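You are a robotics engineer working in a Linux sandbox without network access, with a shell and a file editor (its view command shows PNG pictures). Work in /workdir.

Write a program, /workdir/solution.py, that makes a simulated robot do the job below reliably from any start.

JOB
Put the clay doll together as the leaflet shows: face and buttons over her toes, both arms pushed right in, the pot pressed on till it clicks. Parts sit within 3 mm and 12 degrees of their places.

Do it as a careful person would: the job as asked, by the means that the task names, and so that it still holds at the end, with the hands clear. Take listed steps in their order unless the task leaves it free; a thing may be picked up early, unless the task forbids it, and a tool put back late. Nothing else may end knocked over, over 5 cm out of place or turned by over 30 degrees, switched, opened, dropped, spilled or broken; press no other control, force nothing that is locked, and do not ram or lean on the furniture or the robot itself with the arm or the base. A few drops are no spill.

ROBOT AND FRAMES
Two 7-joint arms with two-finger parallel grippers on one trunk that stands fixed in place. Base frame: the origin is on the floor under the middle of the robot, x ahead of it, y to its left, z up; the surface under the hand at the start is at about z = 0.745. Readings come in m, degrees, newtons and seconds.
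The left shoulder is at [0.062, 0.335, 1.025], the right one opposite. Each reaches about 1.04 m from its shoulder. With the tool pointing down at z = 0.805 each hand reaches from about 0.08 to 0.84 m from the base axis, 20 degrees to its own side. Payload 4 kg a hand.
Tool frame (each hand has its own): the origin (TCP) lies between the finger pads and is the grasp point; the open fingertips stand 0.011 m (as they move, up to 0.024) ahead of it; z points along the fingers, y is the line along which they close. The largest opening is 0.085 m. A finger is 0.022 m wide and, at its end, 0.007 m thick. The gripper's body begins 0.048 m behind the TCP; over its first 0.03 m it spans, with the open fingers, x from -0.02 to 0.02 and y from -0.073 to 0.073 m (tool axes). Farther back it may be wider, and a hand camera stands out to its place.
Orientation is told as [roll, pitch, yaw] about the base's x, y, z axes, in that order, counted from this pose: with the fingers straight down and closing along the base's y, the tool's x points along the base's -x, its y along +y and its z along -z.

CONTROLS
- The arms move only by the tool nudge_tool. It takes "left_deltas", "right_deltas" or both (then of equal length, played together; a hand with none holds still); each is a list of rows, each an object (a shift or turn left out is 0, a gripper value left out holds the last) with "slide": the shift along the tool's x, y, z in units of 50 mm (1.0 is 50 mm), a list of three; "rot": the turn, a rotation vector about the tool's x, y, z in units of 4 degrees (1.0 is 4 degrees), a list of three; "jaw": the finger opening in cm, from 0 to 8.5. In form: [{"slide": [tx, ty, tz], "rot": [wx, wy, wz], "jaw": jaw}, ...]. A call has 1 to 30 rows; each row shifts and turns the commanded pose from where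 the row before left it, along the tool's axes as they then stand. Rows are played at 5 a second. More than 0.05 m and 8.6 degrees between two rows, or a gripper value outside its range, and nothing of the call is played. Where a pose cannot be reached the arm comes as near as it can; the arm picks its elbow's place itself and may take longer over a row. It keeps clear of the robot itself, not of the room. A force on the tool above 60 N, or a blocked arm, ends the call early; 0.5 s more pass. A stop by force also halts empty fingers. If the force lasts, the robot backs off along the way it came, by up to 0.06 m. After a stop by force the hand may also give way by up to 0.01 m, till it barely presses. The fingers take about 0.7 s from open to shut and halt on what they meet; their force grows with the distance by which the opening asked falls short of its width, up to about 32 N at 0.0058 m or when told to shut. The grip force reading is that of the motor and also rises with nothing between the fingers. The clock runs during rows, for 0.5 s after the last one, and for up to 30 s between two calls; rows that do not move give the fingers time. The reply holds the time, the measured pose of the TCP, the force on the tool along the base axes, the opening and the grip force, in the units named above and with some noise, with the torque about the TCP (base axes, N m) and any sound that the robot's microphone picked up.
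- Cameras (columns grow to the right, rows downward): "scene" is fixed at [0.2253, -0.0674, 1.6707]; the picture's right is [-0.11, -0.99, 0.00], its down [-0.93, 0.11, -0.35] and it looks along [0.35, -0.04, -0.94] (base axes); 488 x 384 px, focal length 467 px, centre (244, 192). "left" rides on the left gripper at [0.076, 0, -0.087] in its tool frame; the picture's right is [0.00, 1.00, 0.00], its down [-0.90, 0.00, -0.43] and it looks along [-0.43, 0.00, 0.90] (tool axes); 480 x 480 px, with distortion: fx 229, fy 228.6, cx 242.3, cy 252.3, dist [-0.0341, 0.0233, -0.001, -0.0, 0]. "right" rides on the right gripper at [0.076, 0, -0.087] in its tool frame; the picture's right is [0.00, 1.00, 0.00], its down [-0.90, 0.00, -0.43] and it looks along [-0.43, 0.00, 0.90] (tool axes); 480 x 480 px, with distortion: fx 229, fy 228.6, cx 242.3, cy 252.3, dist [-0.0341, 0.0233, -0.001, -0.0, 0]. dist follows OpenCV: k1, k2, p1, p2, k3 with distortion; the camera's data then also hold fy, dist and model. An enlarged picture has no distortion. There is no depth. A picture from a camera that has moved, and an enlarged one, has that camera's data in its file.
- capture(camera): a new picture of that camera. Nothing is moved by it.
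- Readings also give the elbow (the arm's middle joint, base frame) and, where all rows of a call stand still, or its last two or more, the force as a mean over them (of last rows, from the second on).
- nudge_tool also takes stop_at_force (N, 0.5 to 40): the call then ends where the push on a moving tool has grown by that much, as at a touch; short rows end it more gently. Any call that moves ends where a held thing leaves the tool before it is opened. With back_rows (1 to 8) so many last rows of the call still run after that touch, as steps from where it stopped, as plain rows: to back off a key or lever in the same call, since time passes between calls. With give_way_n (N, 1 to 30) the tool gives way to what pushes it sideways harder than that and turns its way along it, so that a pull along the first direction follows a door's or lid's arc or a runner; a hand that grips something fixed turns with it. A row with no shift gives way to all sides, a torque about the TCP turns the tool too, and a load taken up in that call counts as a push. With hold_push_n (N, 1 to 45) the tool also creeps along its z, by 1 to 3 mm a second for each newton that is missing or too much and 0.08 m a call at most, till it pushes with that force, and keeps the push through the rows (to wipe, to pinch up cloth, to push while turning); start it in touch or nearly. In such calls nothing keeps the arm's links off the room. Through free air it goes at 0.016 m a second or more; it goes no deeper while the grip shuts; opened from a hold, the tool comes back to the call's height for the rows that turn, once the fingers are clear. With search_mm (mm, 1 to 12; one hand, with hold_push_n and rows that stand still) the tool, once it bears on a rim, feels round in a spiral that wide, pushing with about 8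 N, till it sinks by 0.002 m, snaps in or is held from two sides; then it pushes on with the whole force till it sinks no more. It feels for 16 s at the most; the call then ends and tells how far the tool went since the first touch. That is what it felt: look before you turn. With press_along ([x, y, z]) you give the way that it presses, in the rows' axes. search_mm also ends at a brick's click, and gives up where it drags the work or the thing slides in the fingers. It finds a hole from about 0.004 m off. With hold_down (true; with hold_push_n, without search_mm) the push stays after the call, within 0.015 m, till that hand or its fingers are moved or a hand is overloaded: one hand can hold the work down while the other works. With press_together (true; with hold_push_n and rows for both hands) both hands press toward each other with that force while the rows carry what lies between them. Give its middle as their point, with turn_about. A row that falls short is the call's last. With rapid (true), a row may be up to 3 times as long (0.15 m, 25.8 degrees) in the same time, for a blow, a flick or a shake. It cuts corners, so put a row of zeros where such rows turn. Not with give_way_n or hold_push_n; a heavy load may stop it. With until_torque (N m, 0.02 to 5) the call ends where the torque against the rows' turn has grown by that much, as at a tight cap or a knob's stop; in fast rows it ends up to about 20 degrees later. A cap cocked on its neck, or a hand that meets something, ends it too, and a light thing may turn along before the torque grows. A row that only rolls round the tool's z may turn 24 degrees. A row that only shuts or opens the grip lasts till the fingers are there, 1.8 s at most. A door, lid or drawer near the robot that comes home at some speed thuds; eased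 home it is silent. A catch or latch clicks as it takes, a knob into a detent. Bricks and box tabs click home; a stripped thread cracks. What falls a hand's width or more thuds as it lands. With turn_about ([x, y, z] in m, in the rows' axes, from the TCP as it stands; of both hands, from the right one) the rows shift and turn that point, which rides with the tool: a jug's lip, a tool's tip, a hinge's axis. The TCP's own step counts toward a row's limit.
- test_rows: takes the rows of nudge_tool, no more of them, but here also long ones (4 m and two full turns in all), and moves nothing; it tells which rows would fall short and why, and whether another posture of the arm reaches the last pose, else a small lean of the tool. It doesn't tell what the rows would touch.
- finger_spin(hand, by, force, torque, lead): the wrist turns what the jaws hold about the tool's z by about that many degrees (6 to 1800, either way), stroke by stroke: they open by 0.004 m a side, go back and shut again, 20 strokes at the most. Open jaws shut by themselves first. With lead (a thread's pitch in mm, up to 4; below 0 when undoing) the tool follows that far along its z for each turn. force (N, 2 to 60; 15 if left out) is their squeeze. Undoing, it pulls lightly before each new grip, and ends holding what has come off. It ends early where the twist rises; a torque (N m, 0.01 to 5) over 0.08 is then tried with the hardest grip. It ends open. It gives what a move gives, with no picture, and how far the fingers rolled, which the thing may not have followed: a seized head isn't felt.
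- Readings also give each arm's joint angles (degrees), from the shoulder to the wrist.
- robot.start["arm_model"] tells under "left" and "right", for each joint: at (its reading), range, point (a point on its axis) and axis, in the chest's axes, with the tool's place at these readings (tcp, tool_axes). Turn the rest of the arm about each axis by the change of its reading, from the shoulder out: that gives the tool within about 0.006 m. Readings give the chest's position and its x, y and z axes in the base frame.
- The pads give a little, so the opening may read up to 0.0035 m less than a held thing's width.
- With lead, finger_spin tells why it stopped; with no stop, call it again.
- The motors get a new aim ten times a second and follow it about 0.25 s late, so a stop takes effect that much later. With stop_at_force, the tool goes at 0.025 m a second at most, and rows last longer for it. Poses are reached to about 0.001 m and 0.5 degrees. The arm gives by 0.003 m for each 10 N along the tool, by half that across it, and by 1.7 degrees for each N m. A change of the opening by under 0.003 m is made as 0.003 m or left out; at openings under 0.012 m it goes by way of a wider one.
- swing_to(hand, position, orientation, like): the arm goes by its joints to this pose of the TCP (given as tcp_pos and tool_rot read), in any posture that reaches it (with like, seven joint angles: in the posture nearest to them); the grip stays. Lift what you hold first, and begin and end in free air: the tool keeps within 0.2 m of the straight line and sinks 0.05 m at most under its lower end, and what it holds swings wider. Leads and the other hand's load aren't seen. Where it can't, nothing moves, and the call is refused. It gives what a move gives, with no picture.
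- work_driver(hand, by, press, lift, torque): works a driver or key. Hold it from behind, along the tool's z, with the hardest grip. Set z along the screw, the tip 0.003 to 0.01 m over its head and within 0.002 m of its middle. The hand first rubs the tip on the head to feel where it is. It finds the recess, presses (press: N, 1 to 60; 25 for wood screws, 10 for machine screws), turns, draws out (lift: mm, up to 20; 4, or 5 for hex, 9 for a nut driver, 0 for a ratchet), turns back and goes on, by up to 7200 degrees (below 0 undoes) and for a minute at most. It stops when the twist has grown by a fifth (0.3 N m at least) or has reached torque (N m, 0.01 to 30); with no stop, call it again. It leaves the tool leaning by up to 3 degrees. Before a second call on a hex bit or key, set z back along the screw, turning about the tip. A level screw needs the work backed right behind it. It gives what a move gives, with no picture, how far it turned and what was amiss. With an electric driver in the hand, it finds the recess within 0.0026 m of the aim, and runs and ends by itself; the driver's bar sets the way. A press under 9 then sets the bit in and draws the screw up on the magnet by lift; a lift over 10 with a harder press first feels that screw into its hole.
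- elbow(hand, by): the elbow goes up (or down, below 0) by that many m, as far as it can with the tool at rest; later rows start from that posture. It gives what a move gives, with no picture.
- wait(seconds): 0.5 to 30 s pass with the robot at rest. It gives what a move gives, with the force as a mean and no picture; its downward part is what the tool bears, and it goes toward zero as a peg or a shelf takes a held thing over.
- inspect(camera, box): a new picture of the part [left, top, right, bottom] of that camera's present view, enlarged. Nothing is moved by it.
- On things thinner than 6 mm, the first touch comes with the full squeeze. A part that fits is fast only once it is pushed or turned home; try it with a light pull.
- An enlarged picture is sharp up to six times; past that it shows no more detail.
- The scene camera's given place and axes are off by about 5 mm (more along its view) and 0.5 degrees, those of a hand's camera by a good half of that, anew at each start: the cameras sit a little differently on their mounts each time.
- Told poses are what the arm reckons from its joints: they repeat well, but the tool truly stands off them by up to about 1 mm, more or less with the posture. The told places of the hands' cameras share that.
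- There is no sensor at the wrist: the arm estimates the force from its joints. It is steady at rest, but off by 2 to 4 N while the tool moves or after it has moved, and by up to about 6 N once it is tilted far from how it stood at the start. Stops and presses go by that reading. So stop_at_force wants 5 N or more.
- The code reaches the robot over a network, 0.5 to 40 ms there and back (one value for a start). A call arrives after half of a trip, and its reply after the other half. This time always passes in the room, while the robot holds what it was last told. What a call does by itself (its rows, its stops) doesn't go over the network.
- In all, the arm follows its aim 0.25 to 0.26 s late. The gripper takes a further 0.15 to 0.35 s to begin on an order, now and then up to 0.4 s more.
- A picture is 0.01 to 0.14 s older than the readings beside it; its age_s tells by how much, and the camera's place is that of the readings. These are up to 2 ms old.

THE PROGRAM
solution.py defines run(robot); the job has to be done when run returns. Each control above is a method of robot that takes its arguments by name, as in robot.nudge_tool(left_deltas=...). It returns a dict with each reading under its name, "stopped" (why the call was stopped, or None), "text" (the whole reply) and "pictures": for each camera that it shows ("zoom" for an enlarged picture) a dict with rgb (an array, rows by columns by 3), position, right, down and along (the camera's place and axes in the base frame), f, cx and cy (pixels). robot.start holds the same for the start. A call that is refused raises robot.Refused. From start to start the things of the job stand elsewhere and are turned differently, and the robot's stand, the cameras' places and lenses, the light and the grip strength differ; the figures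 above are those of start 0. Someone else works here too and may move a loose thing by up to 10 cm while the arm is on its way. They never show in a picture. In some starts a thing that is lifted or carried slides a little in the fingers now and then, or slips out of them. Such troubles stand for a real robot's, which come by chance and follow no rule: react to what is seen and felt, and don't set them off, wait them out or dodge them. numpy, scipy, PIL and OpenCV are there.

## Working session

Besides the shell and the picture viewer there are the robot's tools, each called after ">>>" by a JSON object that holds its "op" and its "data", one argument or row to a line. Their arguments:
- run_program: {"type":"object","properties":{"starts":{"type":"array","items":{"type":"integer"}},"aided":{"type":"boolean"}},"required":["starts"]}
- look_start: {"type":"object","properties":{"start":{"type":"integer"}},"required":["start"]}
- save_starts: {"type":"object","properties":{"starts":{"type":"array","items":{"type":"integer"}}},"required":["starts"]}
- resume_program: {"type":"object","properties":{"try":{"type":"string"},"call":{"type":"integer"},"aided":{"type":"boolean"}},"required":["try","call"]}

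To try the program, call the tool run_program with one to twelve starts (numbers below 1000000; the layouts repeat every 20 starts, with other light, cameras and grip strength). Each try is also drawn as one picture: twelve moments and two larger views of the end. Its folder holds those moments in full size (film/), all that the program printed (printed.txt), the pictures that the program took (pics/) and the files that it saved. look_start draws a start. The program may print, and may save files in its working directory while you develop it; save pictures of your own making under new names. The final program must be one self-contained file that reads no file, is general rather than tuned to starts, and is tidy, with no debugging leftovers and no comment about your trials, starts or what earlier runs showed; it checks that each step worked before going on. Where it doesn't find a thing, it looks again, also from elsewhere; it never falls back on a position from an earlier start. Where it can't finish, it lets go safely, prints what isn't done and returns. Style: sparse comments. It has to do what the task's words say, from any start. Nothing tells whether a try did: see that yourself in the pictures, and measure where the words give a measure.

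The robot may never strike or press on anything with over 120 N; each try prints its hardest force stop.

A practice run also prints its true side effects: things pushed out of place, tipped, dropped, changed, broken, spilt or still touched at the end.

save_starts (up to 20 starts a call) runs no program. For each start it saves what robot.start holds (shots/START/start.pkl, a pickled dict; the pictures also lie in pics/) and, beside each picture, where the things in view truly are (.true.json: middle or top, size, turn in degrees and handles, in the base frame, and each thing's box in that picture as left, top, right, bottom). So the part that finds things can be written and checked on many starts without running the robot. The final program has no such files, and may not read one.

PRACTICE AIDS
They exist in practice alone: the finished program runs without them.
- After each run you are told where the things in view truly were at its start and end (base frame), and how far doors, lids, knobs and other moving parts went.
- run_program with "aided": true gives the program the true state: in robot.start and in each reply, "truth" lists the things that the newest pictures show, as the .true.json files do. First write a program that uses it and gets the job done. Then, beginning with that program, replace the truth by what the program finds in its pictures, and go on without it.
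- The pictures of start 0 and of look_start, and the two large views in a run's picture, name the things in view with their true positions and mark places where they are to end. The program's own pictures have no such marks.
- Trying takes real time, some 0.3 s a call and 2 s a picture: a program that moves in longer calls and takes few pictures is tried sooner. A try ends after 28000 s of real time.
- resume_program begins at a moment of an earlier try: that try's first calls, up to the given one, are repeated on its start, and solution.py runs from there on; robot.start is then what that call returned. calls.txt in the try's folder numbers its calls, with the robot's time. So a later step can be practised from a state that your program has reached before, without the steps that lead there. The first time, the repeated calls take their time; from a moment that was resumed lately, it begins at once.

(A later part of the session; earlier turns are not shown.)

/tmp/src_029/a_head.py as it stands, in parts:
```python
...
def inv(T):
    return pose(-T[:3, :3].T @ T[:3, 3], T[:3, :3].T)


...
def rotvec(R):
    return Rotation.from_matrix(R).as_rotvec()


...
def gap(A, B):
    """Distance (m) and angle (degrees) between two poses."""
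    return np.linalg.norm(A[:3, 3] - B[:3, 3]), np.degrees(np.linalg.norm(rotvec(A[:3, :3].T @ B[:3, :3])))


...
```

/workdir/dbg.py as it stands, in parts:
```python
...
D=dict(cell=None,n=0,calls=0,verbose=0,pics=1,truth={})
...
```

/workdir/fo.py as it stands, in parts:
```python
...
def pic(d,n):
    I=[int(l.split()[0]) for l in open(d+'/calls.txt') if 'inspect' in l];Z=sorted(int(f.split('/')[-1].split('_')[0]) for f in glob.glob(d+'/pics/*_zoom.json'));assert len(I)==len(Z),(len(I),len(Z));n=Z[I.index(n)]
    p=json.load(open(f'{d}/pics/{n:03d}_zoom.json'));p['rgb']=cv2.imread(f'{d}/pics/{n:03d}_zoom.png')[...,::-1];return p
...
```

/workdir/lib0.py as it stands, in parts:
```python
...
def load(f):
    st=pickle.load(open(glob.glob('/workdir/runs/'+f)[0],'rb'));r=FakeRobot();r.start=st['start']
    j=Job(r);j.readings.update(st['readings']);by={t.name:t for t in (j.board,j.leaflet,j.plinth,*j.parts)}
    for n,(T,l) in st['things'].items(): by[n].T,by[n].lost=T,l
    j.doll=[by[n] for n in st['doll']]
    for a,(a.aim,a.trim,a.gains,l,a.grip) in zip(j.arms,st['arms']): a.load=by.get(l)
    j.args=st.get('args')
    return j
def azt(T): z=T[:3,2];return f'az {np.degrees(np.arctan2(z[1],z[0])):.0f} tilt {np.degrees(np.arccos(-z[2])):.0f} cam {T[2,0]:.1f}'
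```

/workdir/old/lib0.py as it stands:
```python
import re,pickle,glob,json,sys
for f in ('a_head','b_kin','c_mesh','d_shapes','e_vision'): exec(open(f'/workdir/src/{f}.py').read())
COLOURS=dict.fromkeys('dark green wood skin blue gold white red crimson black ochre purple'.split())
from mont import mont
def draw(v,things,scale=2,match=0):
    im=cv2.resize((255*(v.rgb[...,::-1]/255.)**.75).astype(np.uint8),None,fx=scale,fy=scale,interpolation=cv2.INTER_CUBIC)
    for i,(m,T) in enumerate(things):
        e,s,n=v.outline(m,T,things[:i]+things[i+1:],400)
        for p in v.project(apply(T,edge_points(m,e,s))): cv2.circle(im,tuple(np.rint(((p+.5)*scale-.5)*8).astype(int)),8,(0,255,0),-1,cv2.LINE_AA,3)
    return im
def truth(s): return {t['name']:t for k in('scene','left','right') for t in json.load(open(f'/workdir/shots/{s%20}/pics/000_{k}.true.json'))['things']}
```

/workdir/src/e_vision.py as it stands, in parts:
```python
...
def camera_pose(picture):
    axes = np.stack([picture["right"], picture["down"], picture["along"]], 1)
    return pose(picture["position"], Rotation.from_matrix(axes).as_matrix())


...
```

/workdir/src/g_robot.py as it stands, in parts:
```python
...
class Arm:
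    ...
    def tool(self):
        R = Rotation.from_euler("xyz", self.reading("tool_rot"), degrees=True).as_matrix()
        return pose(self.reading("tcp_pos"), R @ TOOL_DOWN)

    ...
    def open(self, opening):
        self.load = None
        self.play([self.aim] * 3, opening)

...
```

View /tmp/a.png

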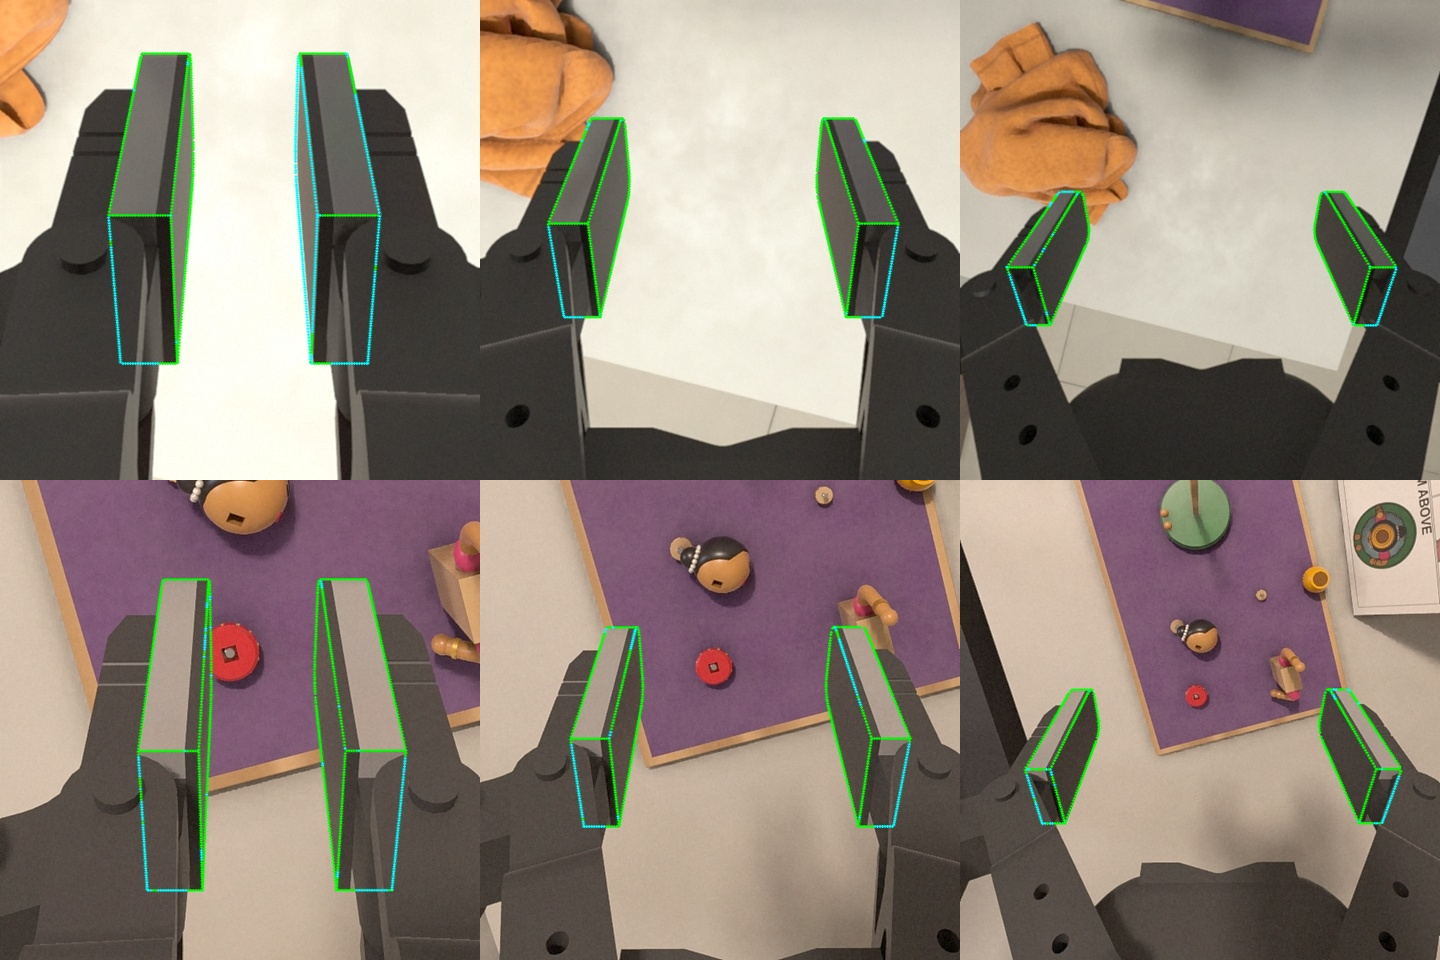

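```bash
cd /workdir && cat > t.py <<'EOF'
exec(open('fo.py').read())
for d in ('runs/034_start36','runs/034_start34','runs/034_start49'):
  C={int(l.split()[0]):l for l in open(d+'/calls.txt') if l[0].isdigit()}
  for n in sorted(int(f.split('_')[-1][:-4]) for f in glob.glob(d+'/state_*.pkl'))[:16]:
    if 'inspect' not in C[n]: continue
    j=load(d[5:]+f'/state_{n}.pkl');T=camera_pose(pic(d,n))
    a=min(j.arms,key=lambda a:gap(a.tool@a.mount,T)[0]);D=inv(a.tool@a.mount)@T
    print(d[5:],n,a.name,azt(a.tool),D[:3,3]*1000,np.degrees(rotvec(D[:3,:3])),'base',(T-a.tool@a.mount)[:3,3]*1000)
EOF
./py t.py; ./lg 034_start36 296 660 | grep -E "travel" -A1 | grep -E "present|ABSENT" -B1 | grep -v "^--" | sed -E 's/\] \[[-0-9. ]*\] \[[0-9.]*\]$/]/; s/(present|ABSENT) ([0-9.]+) [0-9.]+ ([a-z]+) .* d\[/\2 \3 d[/; s/ yaw.*//' | paste - - | cut -c1-190 | grep -v "1040" | head -16
```

```text
034_start36 74 right az 119 tilt 15 cam -0.3 [ 0.92  0.15 -0.09] [-0.12 -0.02  0.07] base [-0.82 -0.41  0.17]
034_start36 145 right az -0 tilt 35 cam -0.6 [ 0.05  0.1  -0.34] [ 0.02 -0.01  0.04] base [-0.25  0.05  0.25]
034_start36 214 right az -0 tilt 35 cam -0.6 [-0.15 -0.24 -0.91] [-0.05  0.1   0.06] base [-0.91 -0.15  0.24]
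034_start36 281 left az -30 tilt 45 cam -0.7 [-0.54  0.51 -0.57] [0.06 0.02 0.05] base [-0.59 -0.28  0.67]
034_start36 315 left az -120 tilt 65 cam -0.9 [-0.63  0.28  0.06] [-0.04  0.03  0.  ] base [-0.58  0.26  0.28]
034_start36 366 left az -30 tilt 45 cam -0.7 [-0.07  0.47 -0.4 ] [ 0.05 -0.03  0.02] base [-0.23  0.05  0.57]
034_start36 549 right az -0 tilt 35 cam -0.6 [-0.05 -0.26 -0.54] [0.01 0.04 0.06] base [-0.6  -0.05  0.05]
034_start36 565 left az -120 tilt 55 cam -0.8 [-0.44  0.59  0.34] [-0.01 -0.11 -0.02] base [-0.6  -0.16  0.52]
034_start36 582 left az -120 tilt 55 cam -0.8 [-0.67  0.27  0.25] [-0.01 -0.08 -0.03] base [-0.73  0.09  0.22]
034_start34 76 left az 16 tilt 15 cam -0.3 [ 0.05  0.03 -0.33] [ 0.01 -0.04  0.06] base [-0.19 -0.    0.27]
034_start34 150 right az 0 tilt 55 cam -0.8 [ 0.4  -0.02 -0.81] [-0.04 -0.02 -0.05] base [-0.81  0.4   0.11]
034_start34 217 right az 15 tilt 55 cam -0.8 [ 0.52 -0.1  -0.68] [-0.01  0.05 -0.03] base [-0.79  0.32  0.01]
034_start34 284 right az 15 tilt 55 cam -0.8 [ 0.54 -0.15 -0.4 ] [-0.02 -0.03 -0.07] base [-0.54  0.42 -0.09]
034_start34 346 right az 15 tilt 55 cam -0.8 [ 0.38  0.22 -0.63] [ 0.03 -0.03 -0.06] base [-0.67  0.22  0.32]
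034_start34 414 right az 15 tilt 55 cam -0.8 [ 0.38  0.12 -0.61] [-0.02  0.1  -0.05] base [-0.66  0.22  0.22]
034_start34 471 left az 0 tilt 55 cam -0.8 [-0.06  0.23 -0.74] [-0.03  0.06 -0.02] base [-0.69 -0.07  0.35]
034_start34 530 left az -0 tilt 55 cam -0.8 [-0.19  0.44 -0.55] [ 0.03  0.01 -0.03] base [-0.47 -0.19  0.53]
034_start34 619 right az -0 tilt 45 cam -0.7 [ 0.1  -0.26 -0.34] [-0.04  0.08 -0.07] base [-0.41  0.1  -0.13]
034_start34 771 left az 0 tilt 55 cam -0.8 [-0.1  0.4 -0.9] [-0.03  0.03 -0.05] base [-0.82 -0.1   0.54]
034_start49 73 right az -15 tilt 15 cam -0.3 [ 0.22 -0.18 -0.14] [ 0.    0.02 -0.07] base [-0.16  0.27 -0.01]
034_start49 139 right az 0 tilt 45 cam -0.7 [ 0.2  -0.54 -0.17] [ 0.02  0.04 -0.04] base [-0.34  0.2  -0.45]
034_start49 204 right az -0 tilt 45 cam -0.7 [-0.2  -0.23 -0.2 ] [-0.02  0.09 -0.03] base [-0.26 -0.2  -0.15]
034_start49 271 right az 15 tilt 55 cam -0.8 [-0.01 -0.5  -0.25] [ 0.02  0.06 -0.02] base [-0.31 -0.09 -0.45]
034_start49 333 right az 15 tilt 55 cam -0.8 [-0.07 -0.23  0.13] [ 0.01  0.08 -0.02] base [ 0.1  -0.04 -0.25]
034_start49 394 right az 0 tilt 55 cam -0.8 [ 0.2  -0.76  0.01] [ 0.09  0.05 -0.02] base [-0.11  0.2  -0.75]
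034_start49 452 left az 0 tilt 55 cam -0.8 [-0.1  -0.77  0.23] [-0.09  0.11 -0.07] base [ 0.09 -0.1  -0.8 ]
034_start49 513 right az 0 tilt 55 cam -0.8 [-0.3  -0.59 -0.22] [-0.01  0.07 -0.05] base [-0.31 -0.3  -0.55]
034_start49 602 right az 0 tilt 45 cam -0.7 [ 0.15 -0.16  0.02] [ 0.03  0.05 -0.04] base [-0.04  0.15 -0.15]
034_start49 689 left az 0 tilt 45 cam -0.7 [ 0.   -0.25  0.01] [-0.07  0.01 -0.1 ] base [-0.08  0.   -0.24]
[302 473s] travel left [517.81 -65.86 936.51] az -120 tilt 65 cam -0.9 [14. 58. 0. 66. -61. 88. -52.]	[303 473s] 0.49 plinth d[2.19 -2.81 3.89]
[305 478s] travel right [480.28 -102.4 955.18] az 93 tilt 24 cam 0.4 [-9. 29. -33. 98. -11. 51. 80.]	[309 478s] 0.58 necklace d[0.04 0.15 -0.28]
[323 510s] travel left [455.76 -58.85 940.99] az -75 tilt 65 cam -0.9 [4. 38. -22. 126. -118. 44. -11.]	[324 510s] 0.88 plinth d[3.94 -1.8 3.8]
[326 515s] travel right [487.25 -101.12 958.32] az 77 tilt 24 cam 0.4 [-7. 24. -30. 102. -11. 44. 64.]	[330 515s] 0.61 necklace d[-0.49 0.47 2.98]
[364 565s] travel left [420.12 -104.82 918.95] az -30 tilt 45 cam -0.7 [65. 27. 4. 119. 106. 21. 48.]	[365 565s] 0.81 plinth d[1.68 0.3 -0.99]
[371 591s] travel right [452.66 -272.96 821.66] az 163 tilt 7 cam -0.1 [12. 34. 9. 108. -11. 46. -60.]	[372 591s] 0.72 head d[-1.6 -0.52 -0.39]
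[387 620s] travel right [423.98 -78.37 877.25] az 83 tilt 62 cam -0.4 [-21. 46. -25. 128. -85. 44. 49.]	[389 621s] 0.77 head d[-1.02 -0.49 -1.]
[392 632s] travel left [435.94 -27.86 893.91] az -107 tilt 62 cam -0.7 [4. 48. -12. 103. -66. 62. -75.]	[393 632s] 0.83 head d[2.27 -0.18 4.87]
[405 667s] travel right [422.59 -76.53 878.36] az 78 tilt 48 cam -0.4 [-15. 35. -27. 130. -87. 30. 35.]	[407 668s] 0.80 head d[-0.69 -0.73 -1.65]
[410 678s] travel left [443.61 -23.16 886.08] az -118 tilt 68 cam -0.7 [6. 56. -8. 89. -58. 76. -76.]	[411 678s] 0.83 head d[2.37 0.37 4.68]
[424 714s] travel right [422.8 -79.88 874.99] az 80 tilt 72 cam -0.3 [-28. 57. -28. 130. -91. 49. 76.]	[426 715s] 0.76 head d[-0.05 0.2 -0.62]
[428 721s] travel left [422.01 -21.44 894.47] az -94 tilt 61 cam 0.5 [-20. 54. -48. 117. -67. 26. 90.]	[429 721s] 0.83 head d[4.27 0.89 4.75]
[439 749s] travel right [421.97 -78.82 875.59] az 81 tilt 70 cam -0.3 [-29. 56. -30. 130. -91. 46. 74.]	[441 750s] 0.67 head d[0.4 -1.12 -1.22]
[444 761s] travel left [423.97 -20.46 893.12] az -94 tilt 61 cam -0.7 [-1. 44. -18. 116. -80. 49. -67.]	[445 761s] 0.79 head d[3.26 -0.89 4.32]
[456 795s] travel right [422.39 -79.93 875.9] az 81 tilt 68 cam -0.3 [-29. 54. -31. 130. -89. 43. 72.]	[458 796s] 0.76 head d[-0.19 0.11 -1.17]
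[460 803s] travel left [423.09 -18.77 892.19] az -95 tilt 63 cam 0.6 [-21. 57. -49. 116. -63. 27. 93.]	[461 803s] 0.82 head d[4.66 1.44 5.18]
```

```bash
cd /workdir && wc -l src/*.py
```

```text
   85 src/a_head.py
   76 src/b_kin.py
  127 src/c_mesh.py
  151 src/d_shapes.py
  348 src/e_vision.py
  100 src/f_parts.py
  292 src/g_robot.py
  252 src/h_find.py
  206 src/i_take.py
  374 src/j_fit.py
 2011 total
```

```bash
cd /workdir && cat src/h_find.py
```

```text
# ---------------------------------------------------------------- finding things

def from_above(rays):
    return 6 * (1 + rays[..., 2])


class Lookout(Cell):
    """Finds the board, the leaflet and the parts."""

    def calibrate(self, arm):
        """Finds how the camera sits on its mount, from the fingers at three openings."""
        views, finger = [], make_finger()
        arm.trim = np.eye(4)
        for opening in (0.016, 0.045, 0.085):
            arm.open(opening)
            end = pose((0, arm.opening / 2, fingertip(arm.opening)))
            pads = [Thing("pad", finger, T=arm.tool @ pose(R=turn(EZ, a)) @ end) for a in (0, 180)]
            views.append(arm.look(np.vstack([pad.points for pad in pads]), 10 * MM).of(pads))
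            views[-1].screens = []
        told, results = [view.T for view in views], []
        for guess in product([0], (-6 * MM, 0, 6 * MM), (-7 * MM, 0, 7 * MM)):
            for view, T in zip(views, told):
                view.T = T @ pose(guess)
            fit(views, [Play(views, (2.5, 2.5, 4), 0)], (8, 4, 2, 1, 0.5, 0.3))
            score = np.mean([agreement([view], pad) for view in views for pad in view.groups[0]])
            results.append((score, inv(told[0]) @ views[0].T))
        if max(score for score, _ in results) < 0.55:
            raise Trouble(f"the {arm.name} camera doesn't make out its fingers")
        arm.trim = best_of(results)
        for view, T in zip(views, told):
            view.T = T @ arm.trim
            view.of(*zip(view.groups[0]))
        return views

    def overview(self):
        scene = self.call("capture", camera="scene")["pictures"]["scene"]
        views = [arm.look() for arm in self.arms]
        return [*views, View(scene, camera_pose(scene), white_balance(scene, 1), self.screens())]

    def find_board(self, views):
        grid = table_grid(3 * MM) + (TABLE + BOARD[2]) * EZ
        felt = np.max([lookup(view.likeness[0], view.project(grid)) for view in views], 0) > 0.3
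        felt = cv2.morphologyEx(felt.astype(np.uint8), cv2.MORPH_OPEN, np.ones((5, 5)))
        count, labels, stats, _ = cv2.connectedComponentsWithStats(felt)
        if count < 2:
            return False
        patch = grid[labels == 1 + stats[1:, cv2.CC_STAT_AREA].argmax()]
        middle, sides, angle = cv2.minAreaRect((patch[:, :2] / MM).astype(np.float32))
        if np.abs(np.sort(sides) * MM - 2 * BOARD[:2]).max() > 0.04:
            return False

        def colours_at_seats(T):
            return sum(colour_scores(part.mesh, view, view.likeness, T[None, :3, :3],
                                     apply(T @ part.home, part.mesh.centre)[None])[0]
                       for part in self.parts for view in views)

        angle += 90 * (sides[0] > sides[1])
        place = (*np.multiply(middle, MM), TABLE + BOARD[2])
        self.board.T = max((pose(place, turn(EZ, angle + a)) for a in (0, 180)), key=colours_at_seats)
        self.board.lost = False
        return True

    def find_leaflet(self, views):
        """It stands somewhere behind the board; its outline is tried at each place there."""
        results = []
        for angle in range(-24, 25, 3):
            self.leaflet.T = pose((self.board.T[0, 3] + 0.2, self.board.T[1, 3], TABLE), turn(EZ, angle))
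            shifts = np.array(list(product(np.arange(-0.09, 0.1, 0.003), np.arange(-0.15, 0.15, 0.004), [0])))
            score = np.zeros(len(shifts))
            for view in views:
                points, normals = view.reduced(2).of([self.leaflet]).outline(self.leaflet, 60)
                if len(points):
                    small = view.reduced(2)
                    edges = small.edginess(small.project(points + shifts[:, None]), normals)
                    score += (edges / (edges + 0.1)).sum(1)
            results.append((score.max(), shifted(self.leaflet.T, shifts[score.argmax()])))
        self.leaflet.T, self.leaflet.lost = best_of(results), False

    def survey(self):
        for arm in self.arms:
            arm.move(pose((arm.aim[0, 3], arm.rest[1, 3], 1.1), arm.aim[:3, :3]))
        for arm in self.arms:
            arm.swing(arm.rest)
        fingers = {arm: self.calibrate(arm) for arm in self.arms}
        for offset in ((0, 0, 0), (0, 0, 0.1), (0.1, 0.1, 0.1), (0.1, -0.1, 0.1)):
            for arm in self.arms:
                arm.move(shifted(arm.rest, offset), pause=2)
            views = self.overview()
            if self.find_board(views):
                break
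        else:
            raise Trouble("the board is nowhere to be seen")
        fit([view.of([self.board]) for view in views[:2]], [Play([self.board], (10, 10, 1), (0, 0, 3))], (12, 6, 3))
        self.find_leaflet(views)
        for arm in self.arms:
            arm.rest_beyond(0.27 + arm.side * self.board.T[1, 3])
        self.plinth.T, self.plinth.lost = self.board.T, False
        for part in self.parts:
            part.T, part.lost = self.board.T @ part.home, False
        self.inspect_kit(fingers)
        if self.plinth.lost:
            self.find_doll()
        for part in self.parts:
            if part.lost:
                with suppress(Trouble):
                    self.find(part)

    def inspect_kit(self, fingers):
        """Looks at each half of the board from two sides: for what is at its seat, and to trim the cameras."""
        seen = {arm: [] for arm in self.arms}
        for arm in self.arms:
            mine = [part for part in self.parts if (part.T[1, 3] - self.board.T[1, 3]) * arm.side > 0]
            middles = np.array([thing.centre for thing in (self.plinth, self.plinth, *mine)])
            for dislike in (from_above, lambda rays: 8 * (1 - rays @ unit([0.6, -0.6 * arm.side, -0.7]))):
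                self.take_view(arm, middles, dislike, distance=0.27)
                seen[arm].append(arm.look().of([self.board]))
                seen[arm] += [arm.look(thing.points, 12 * MM).of([thing]) for thing in (self.plinth, *mine)]
            self.park(arm)
        views, kit = sum(seen.values(), []), [self.plinth, *self.parts]
        own = {thing: [view for view in views if view.groups == [[thing]]] for thing in kit}
        for thing in kit:
            thing.lost = colouring(own[thing], thing) < 0.25
        views = [view for view in views if not view.groups[0][0].lost]
        told = {arm: fingers[arm][0].T @ inv(arm.trim) for arm in self.arms}
        plays = [Play([thing], (1, 1, 0), (0, 0, 2)) for thing in kit[:-2] if not thing.lost]
        plays.append(Play([self.board, *kit], (3, 3, 2), (0, 0, 1), self.board.T))
        plays += [Play(seen[arm] + fingers[arm], 2, 0.3) for arm in self.arms]
        plays += [Play(half, 0.5, 0.05) for arm in self.arms for half in np.array_split(seen[arm], 2)]
        fit(views + sum(fingers.values(), []), plays, (4, 2, 1, 0.5, 0.3))
        for thing in kit:
            thing.lost = not present(own[thing], thing)
        for arm in self.arms:
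            arm.trim = inv(told[arm]) @ fingers[arm][0].T

    def examine(self, thing, place):
        """Looks closely at a place from two sides, and sets the thing's pose if it is there."""
        arm = self.free_hand(place)
        around = place + (thing.mesh.radius + 8 * MM) * directions(20)
        self.park(self.other(arm))
        self.take_view(arm, around, from_above, distance=0.22)
        first = arm.look(around)
        sight = unit(place - first.T[:3, 3])
        self.take_view(arm, around, lambda rays: 40 * (rays @ sight - 0.75) ** 2 + self.in_the_way(place, rays), distance=0.22)
        views = [first, arm.look(around)]
        recognise(thing, views, place)
        height = self.obstacles().heights(thing.points, place).min()
        thing.lost = not (present(views, thing) and -8 * MM < height < 0.06)
        thing.T = shifted(thing.T, np.clip(-height, 0, 2 * MM) * EZ)
        thing.face_up()

    def in_the_way(self, place, rays):
        """A cost for lines of sight to a place that pass through known things."""
        points = self.obstacles().points[::10] - place
        points = unit(points[np.linalg.norm(points, axis=1) > 0.03])
        return 10 * np.maximum(0, 0.3 - cKDTree(points).query(-rays)[0])

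    def find(self, thing):
        """Looks for a thing all over the table, from one side after another."""
        thing.lost = True
        for x, y in ((0, 0), (0.05, 0.12), (0.05, -0.12), (-0.2, 0.15), (-0.2, -0.15)):
            self.park(*self.arms)
            if y:
                self.take_view(self.arms[y < 0], self.board.T[None, :3, 3] + (x, y, 0), from_above, distance=0.33)
            for place in sightings(thing, self.overview(), self.board):
                with suppress(Trouble):
                    self.examine(thing, place)
                if not thing.lost:
                    return
        raise Trouble(f"the {thing.name} is nowhere to be seen")

    def doll_plays(self):
        return [Play(self.doll, (3, 3, 1), (0.02, 0.02, 3), self.plinth.T),
                *(Play([part], (0.2, 0.2, 0.2), (0.1, 0.1, 2)) for part in self.doll[1:])]

    def move_doll(self, T):
        """Sets the plinth's pose, and takes along what is on it."""
        change = T @ inv(self.plinth.T)
        for thing in self.doll:
            thing.T = change @ thing.T

    def whole_doll(self, arm, margin=6 * MM):
        return arm.look(np.vstack([thing.points for thing in self.doll]), margin).of(self.doll)

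    def check_doll(self, arm):
        expected, view = self.plinth.T, self.whole_doll(arm)
        fit([view], self.doll_plays()[:1], (8, 3, 1, 0.5))
        self.plinth.lost = not present([view], self.plinth)
        if self.plinth.lost:
            self.move_doll(expected)
            raise Trouble("the doll isn't where it was")
        return view

    def find_doll(self):
        """Finds the standing doll by its colours, then which way it is turned by its outline."""
        def likeliest(views, reach, step):
            steps = np.arange(-reach, reach + MM, step)
            shifts = np.array(list(product(steps, steps, [0])))
            score = sum(colour_scores(thing.mesh, view, view.likeness, np.tile(thing.T[:3, :3], (len(shifts), 1, 1)),
                                      thing.centre + shifts) for thing in self.doll[:2] for view in views)
            return shifted(self.plinth.T, shifts[score.argmax()])

        self.park(*self.arms)
        self.move_doll(likeliest(self.overview(), 0.15, 6 * MM))
        self.plinth.lost = False
        arm = self.free_hand(self.plinth.centre)
        self.take_view(arm, self.plinth.points[::50], lambda rays: 10 * (rays[..., 2] + 0.7) ** 2 - rays[..., 0], distance=0.26)
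        self.move_doll(likeliest([self.whole_doll(arm, 20 * MM)], 24 * MM, 2 * MM))
        view = self.whole_doll(arm)
        fit([view], self.doll_plays()[:1], (4, 2, 1))
        T, feet, results = self.plinth.T, Thing("toes", Mesh(*toes())), []
        for angle in range(-180, 180, 6):
            self.move_doll(T @ pose(R=turn(EZ, angle)))
            fit([view], self.doll_plays()[:1], (1.5, 0.7))
            feet.T = self.plinth.T
            marks = [feet, *(part for part in self.doll[1:] if part.turns == 1)]
            results.append((sum(agreement([view], mark) + colouring([view], mark) for mark in marks) - abs(angle) / 360, feet.T))
        self.move_doll(best_of(results))
        self.check_doll(arm)

    def misfit(self, part):
        """How far a part stands out of its seat, how far beside its line, and by what angle it is turned from it."""
        T = inv(self.seat(part)) @ part.T
        out = T[:3, 3] @ part.outward
        angle = min(gap(T, pose(R=turn(EZ, 360 * k / part.turns)))[1] for k in range(part.turns))
        return out, np.linalg.norm(T[:3, 3] - out * part.outward), angle

    def engaged(self, part):
        out, aside, _ = self.misfit(part)
        return not part.lost and -3 * MM < out < part.depth + 2 * MM and aside < 5 * MM

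    def check_seat(self, arm, part):
        """Looks whether a part is home. It then counts as on the doll; so does an arm that sticks in its socket."""
        self.doll = [thing for thing in self.doll if thing is not part]
        front, outward = self.plinth.T[:3, 0], self.plinth.T[:3, :3] @ part.outward
        part.T, part.lost = self.seat(part), True
        self.take_view(arm, part.points[::20], lambda rays: 10 * (rays @ outward + 0.15) ** 2 - 3 * rays @ front)
        self.check_doll(arm)
        part.T = self.seat(part)
        view = arm.look(np.vstack([part.points, part.points + part.depth * outward]), 12 * MM)
        fit([view.of(self.doll + [part])], [Play([view], 1, 0)], (1.5, 0.7, 0.3))
        leeway = ((1, 3, 2), (8, 2, 3)) if part.side else ((0.2, 0.2, 3), 2 if part.snaps else (0.05, 0.05, 2))
        for out in (0, part.depth - 6 * MM):
            part.T = shifted(self.seat(part), out * outward)
            if follow([view.of([part])], part, *leeway):
                part.lost = False
                out, aside, angle = self.misfit(part)
                home = abs(out) < (1.2 if part.snaps else 2) * MM and aside < 2 * MM and angle < 10
                if home or part.side and self.engaged(part):
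                    self.doll.append(part)
                return home
        return False
```

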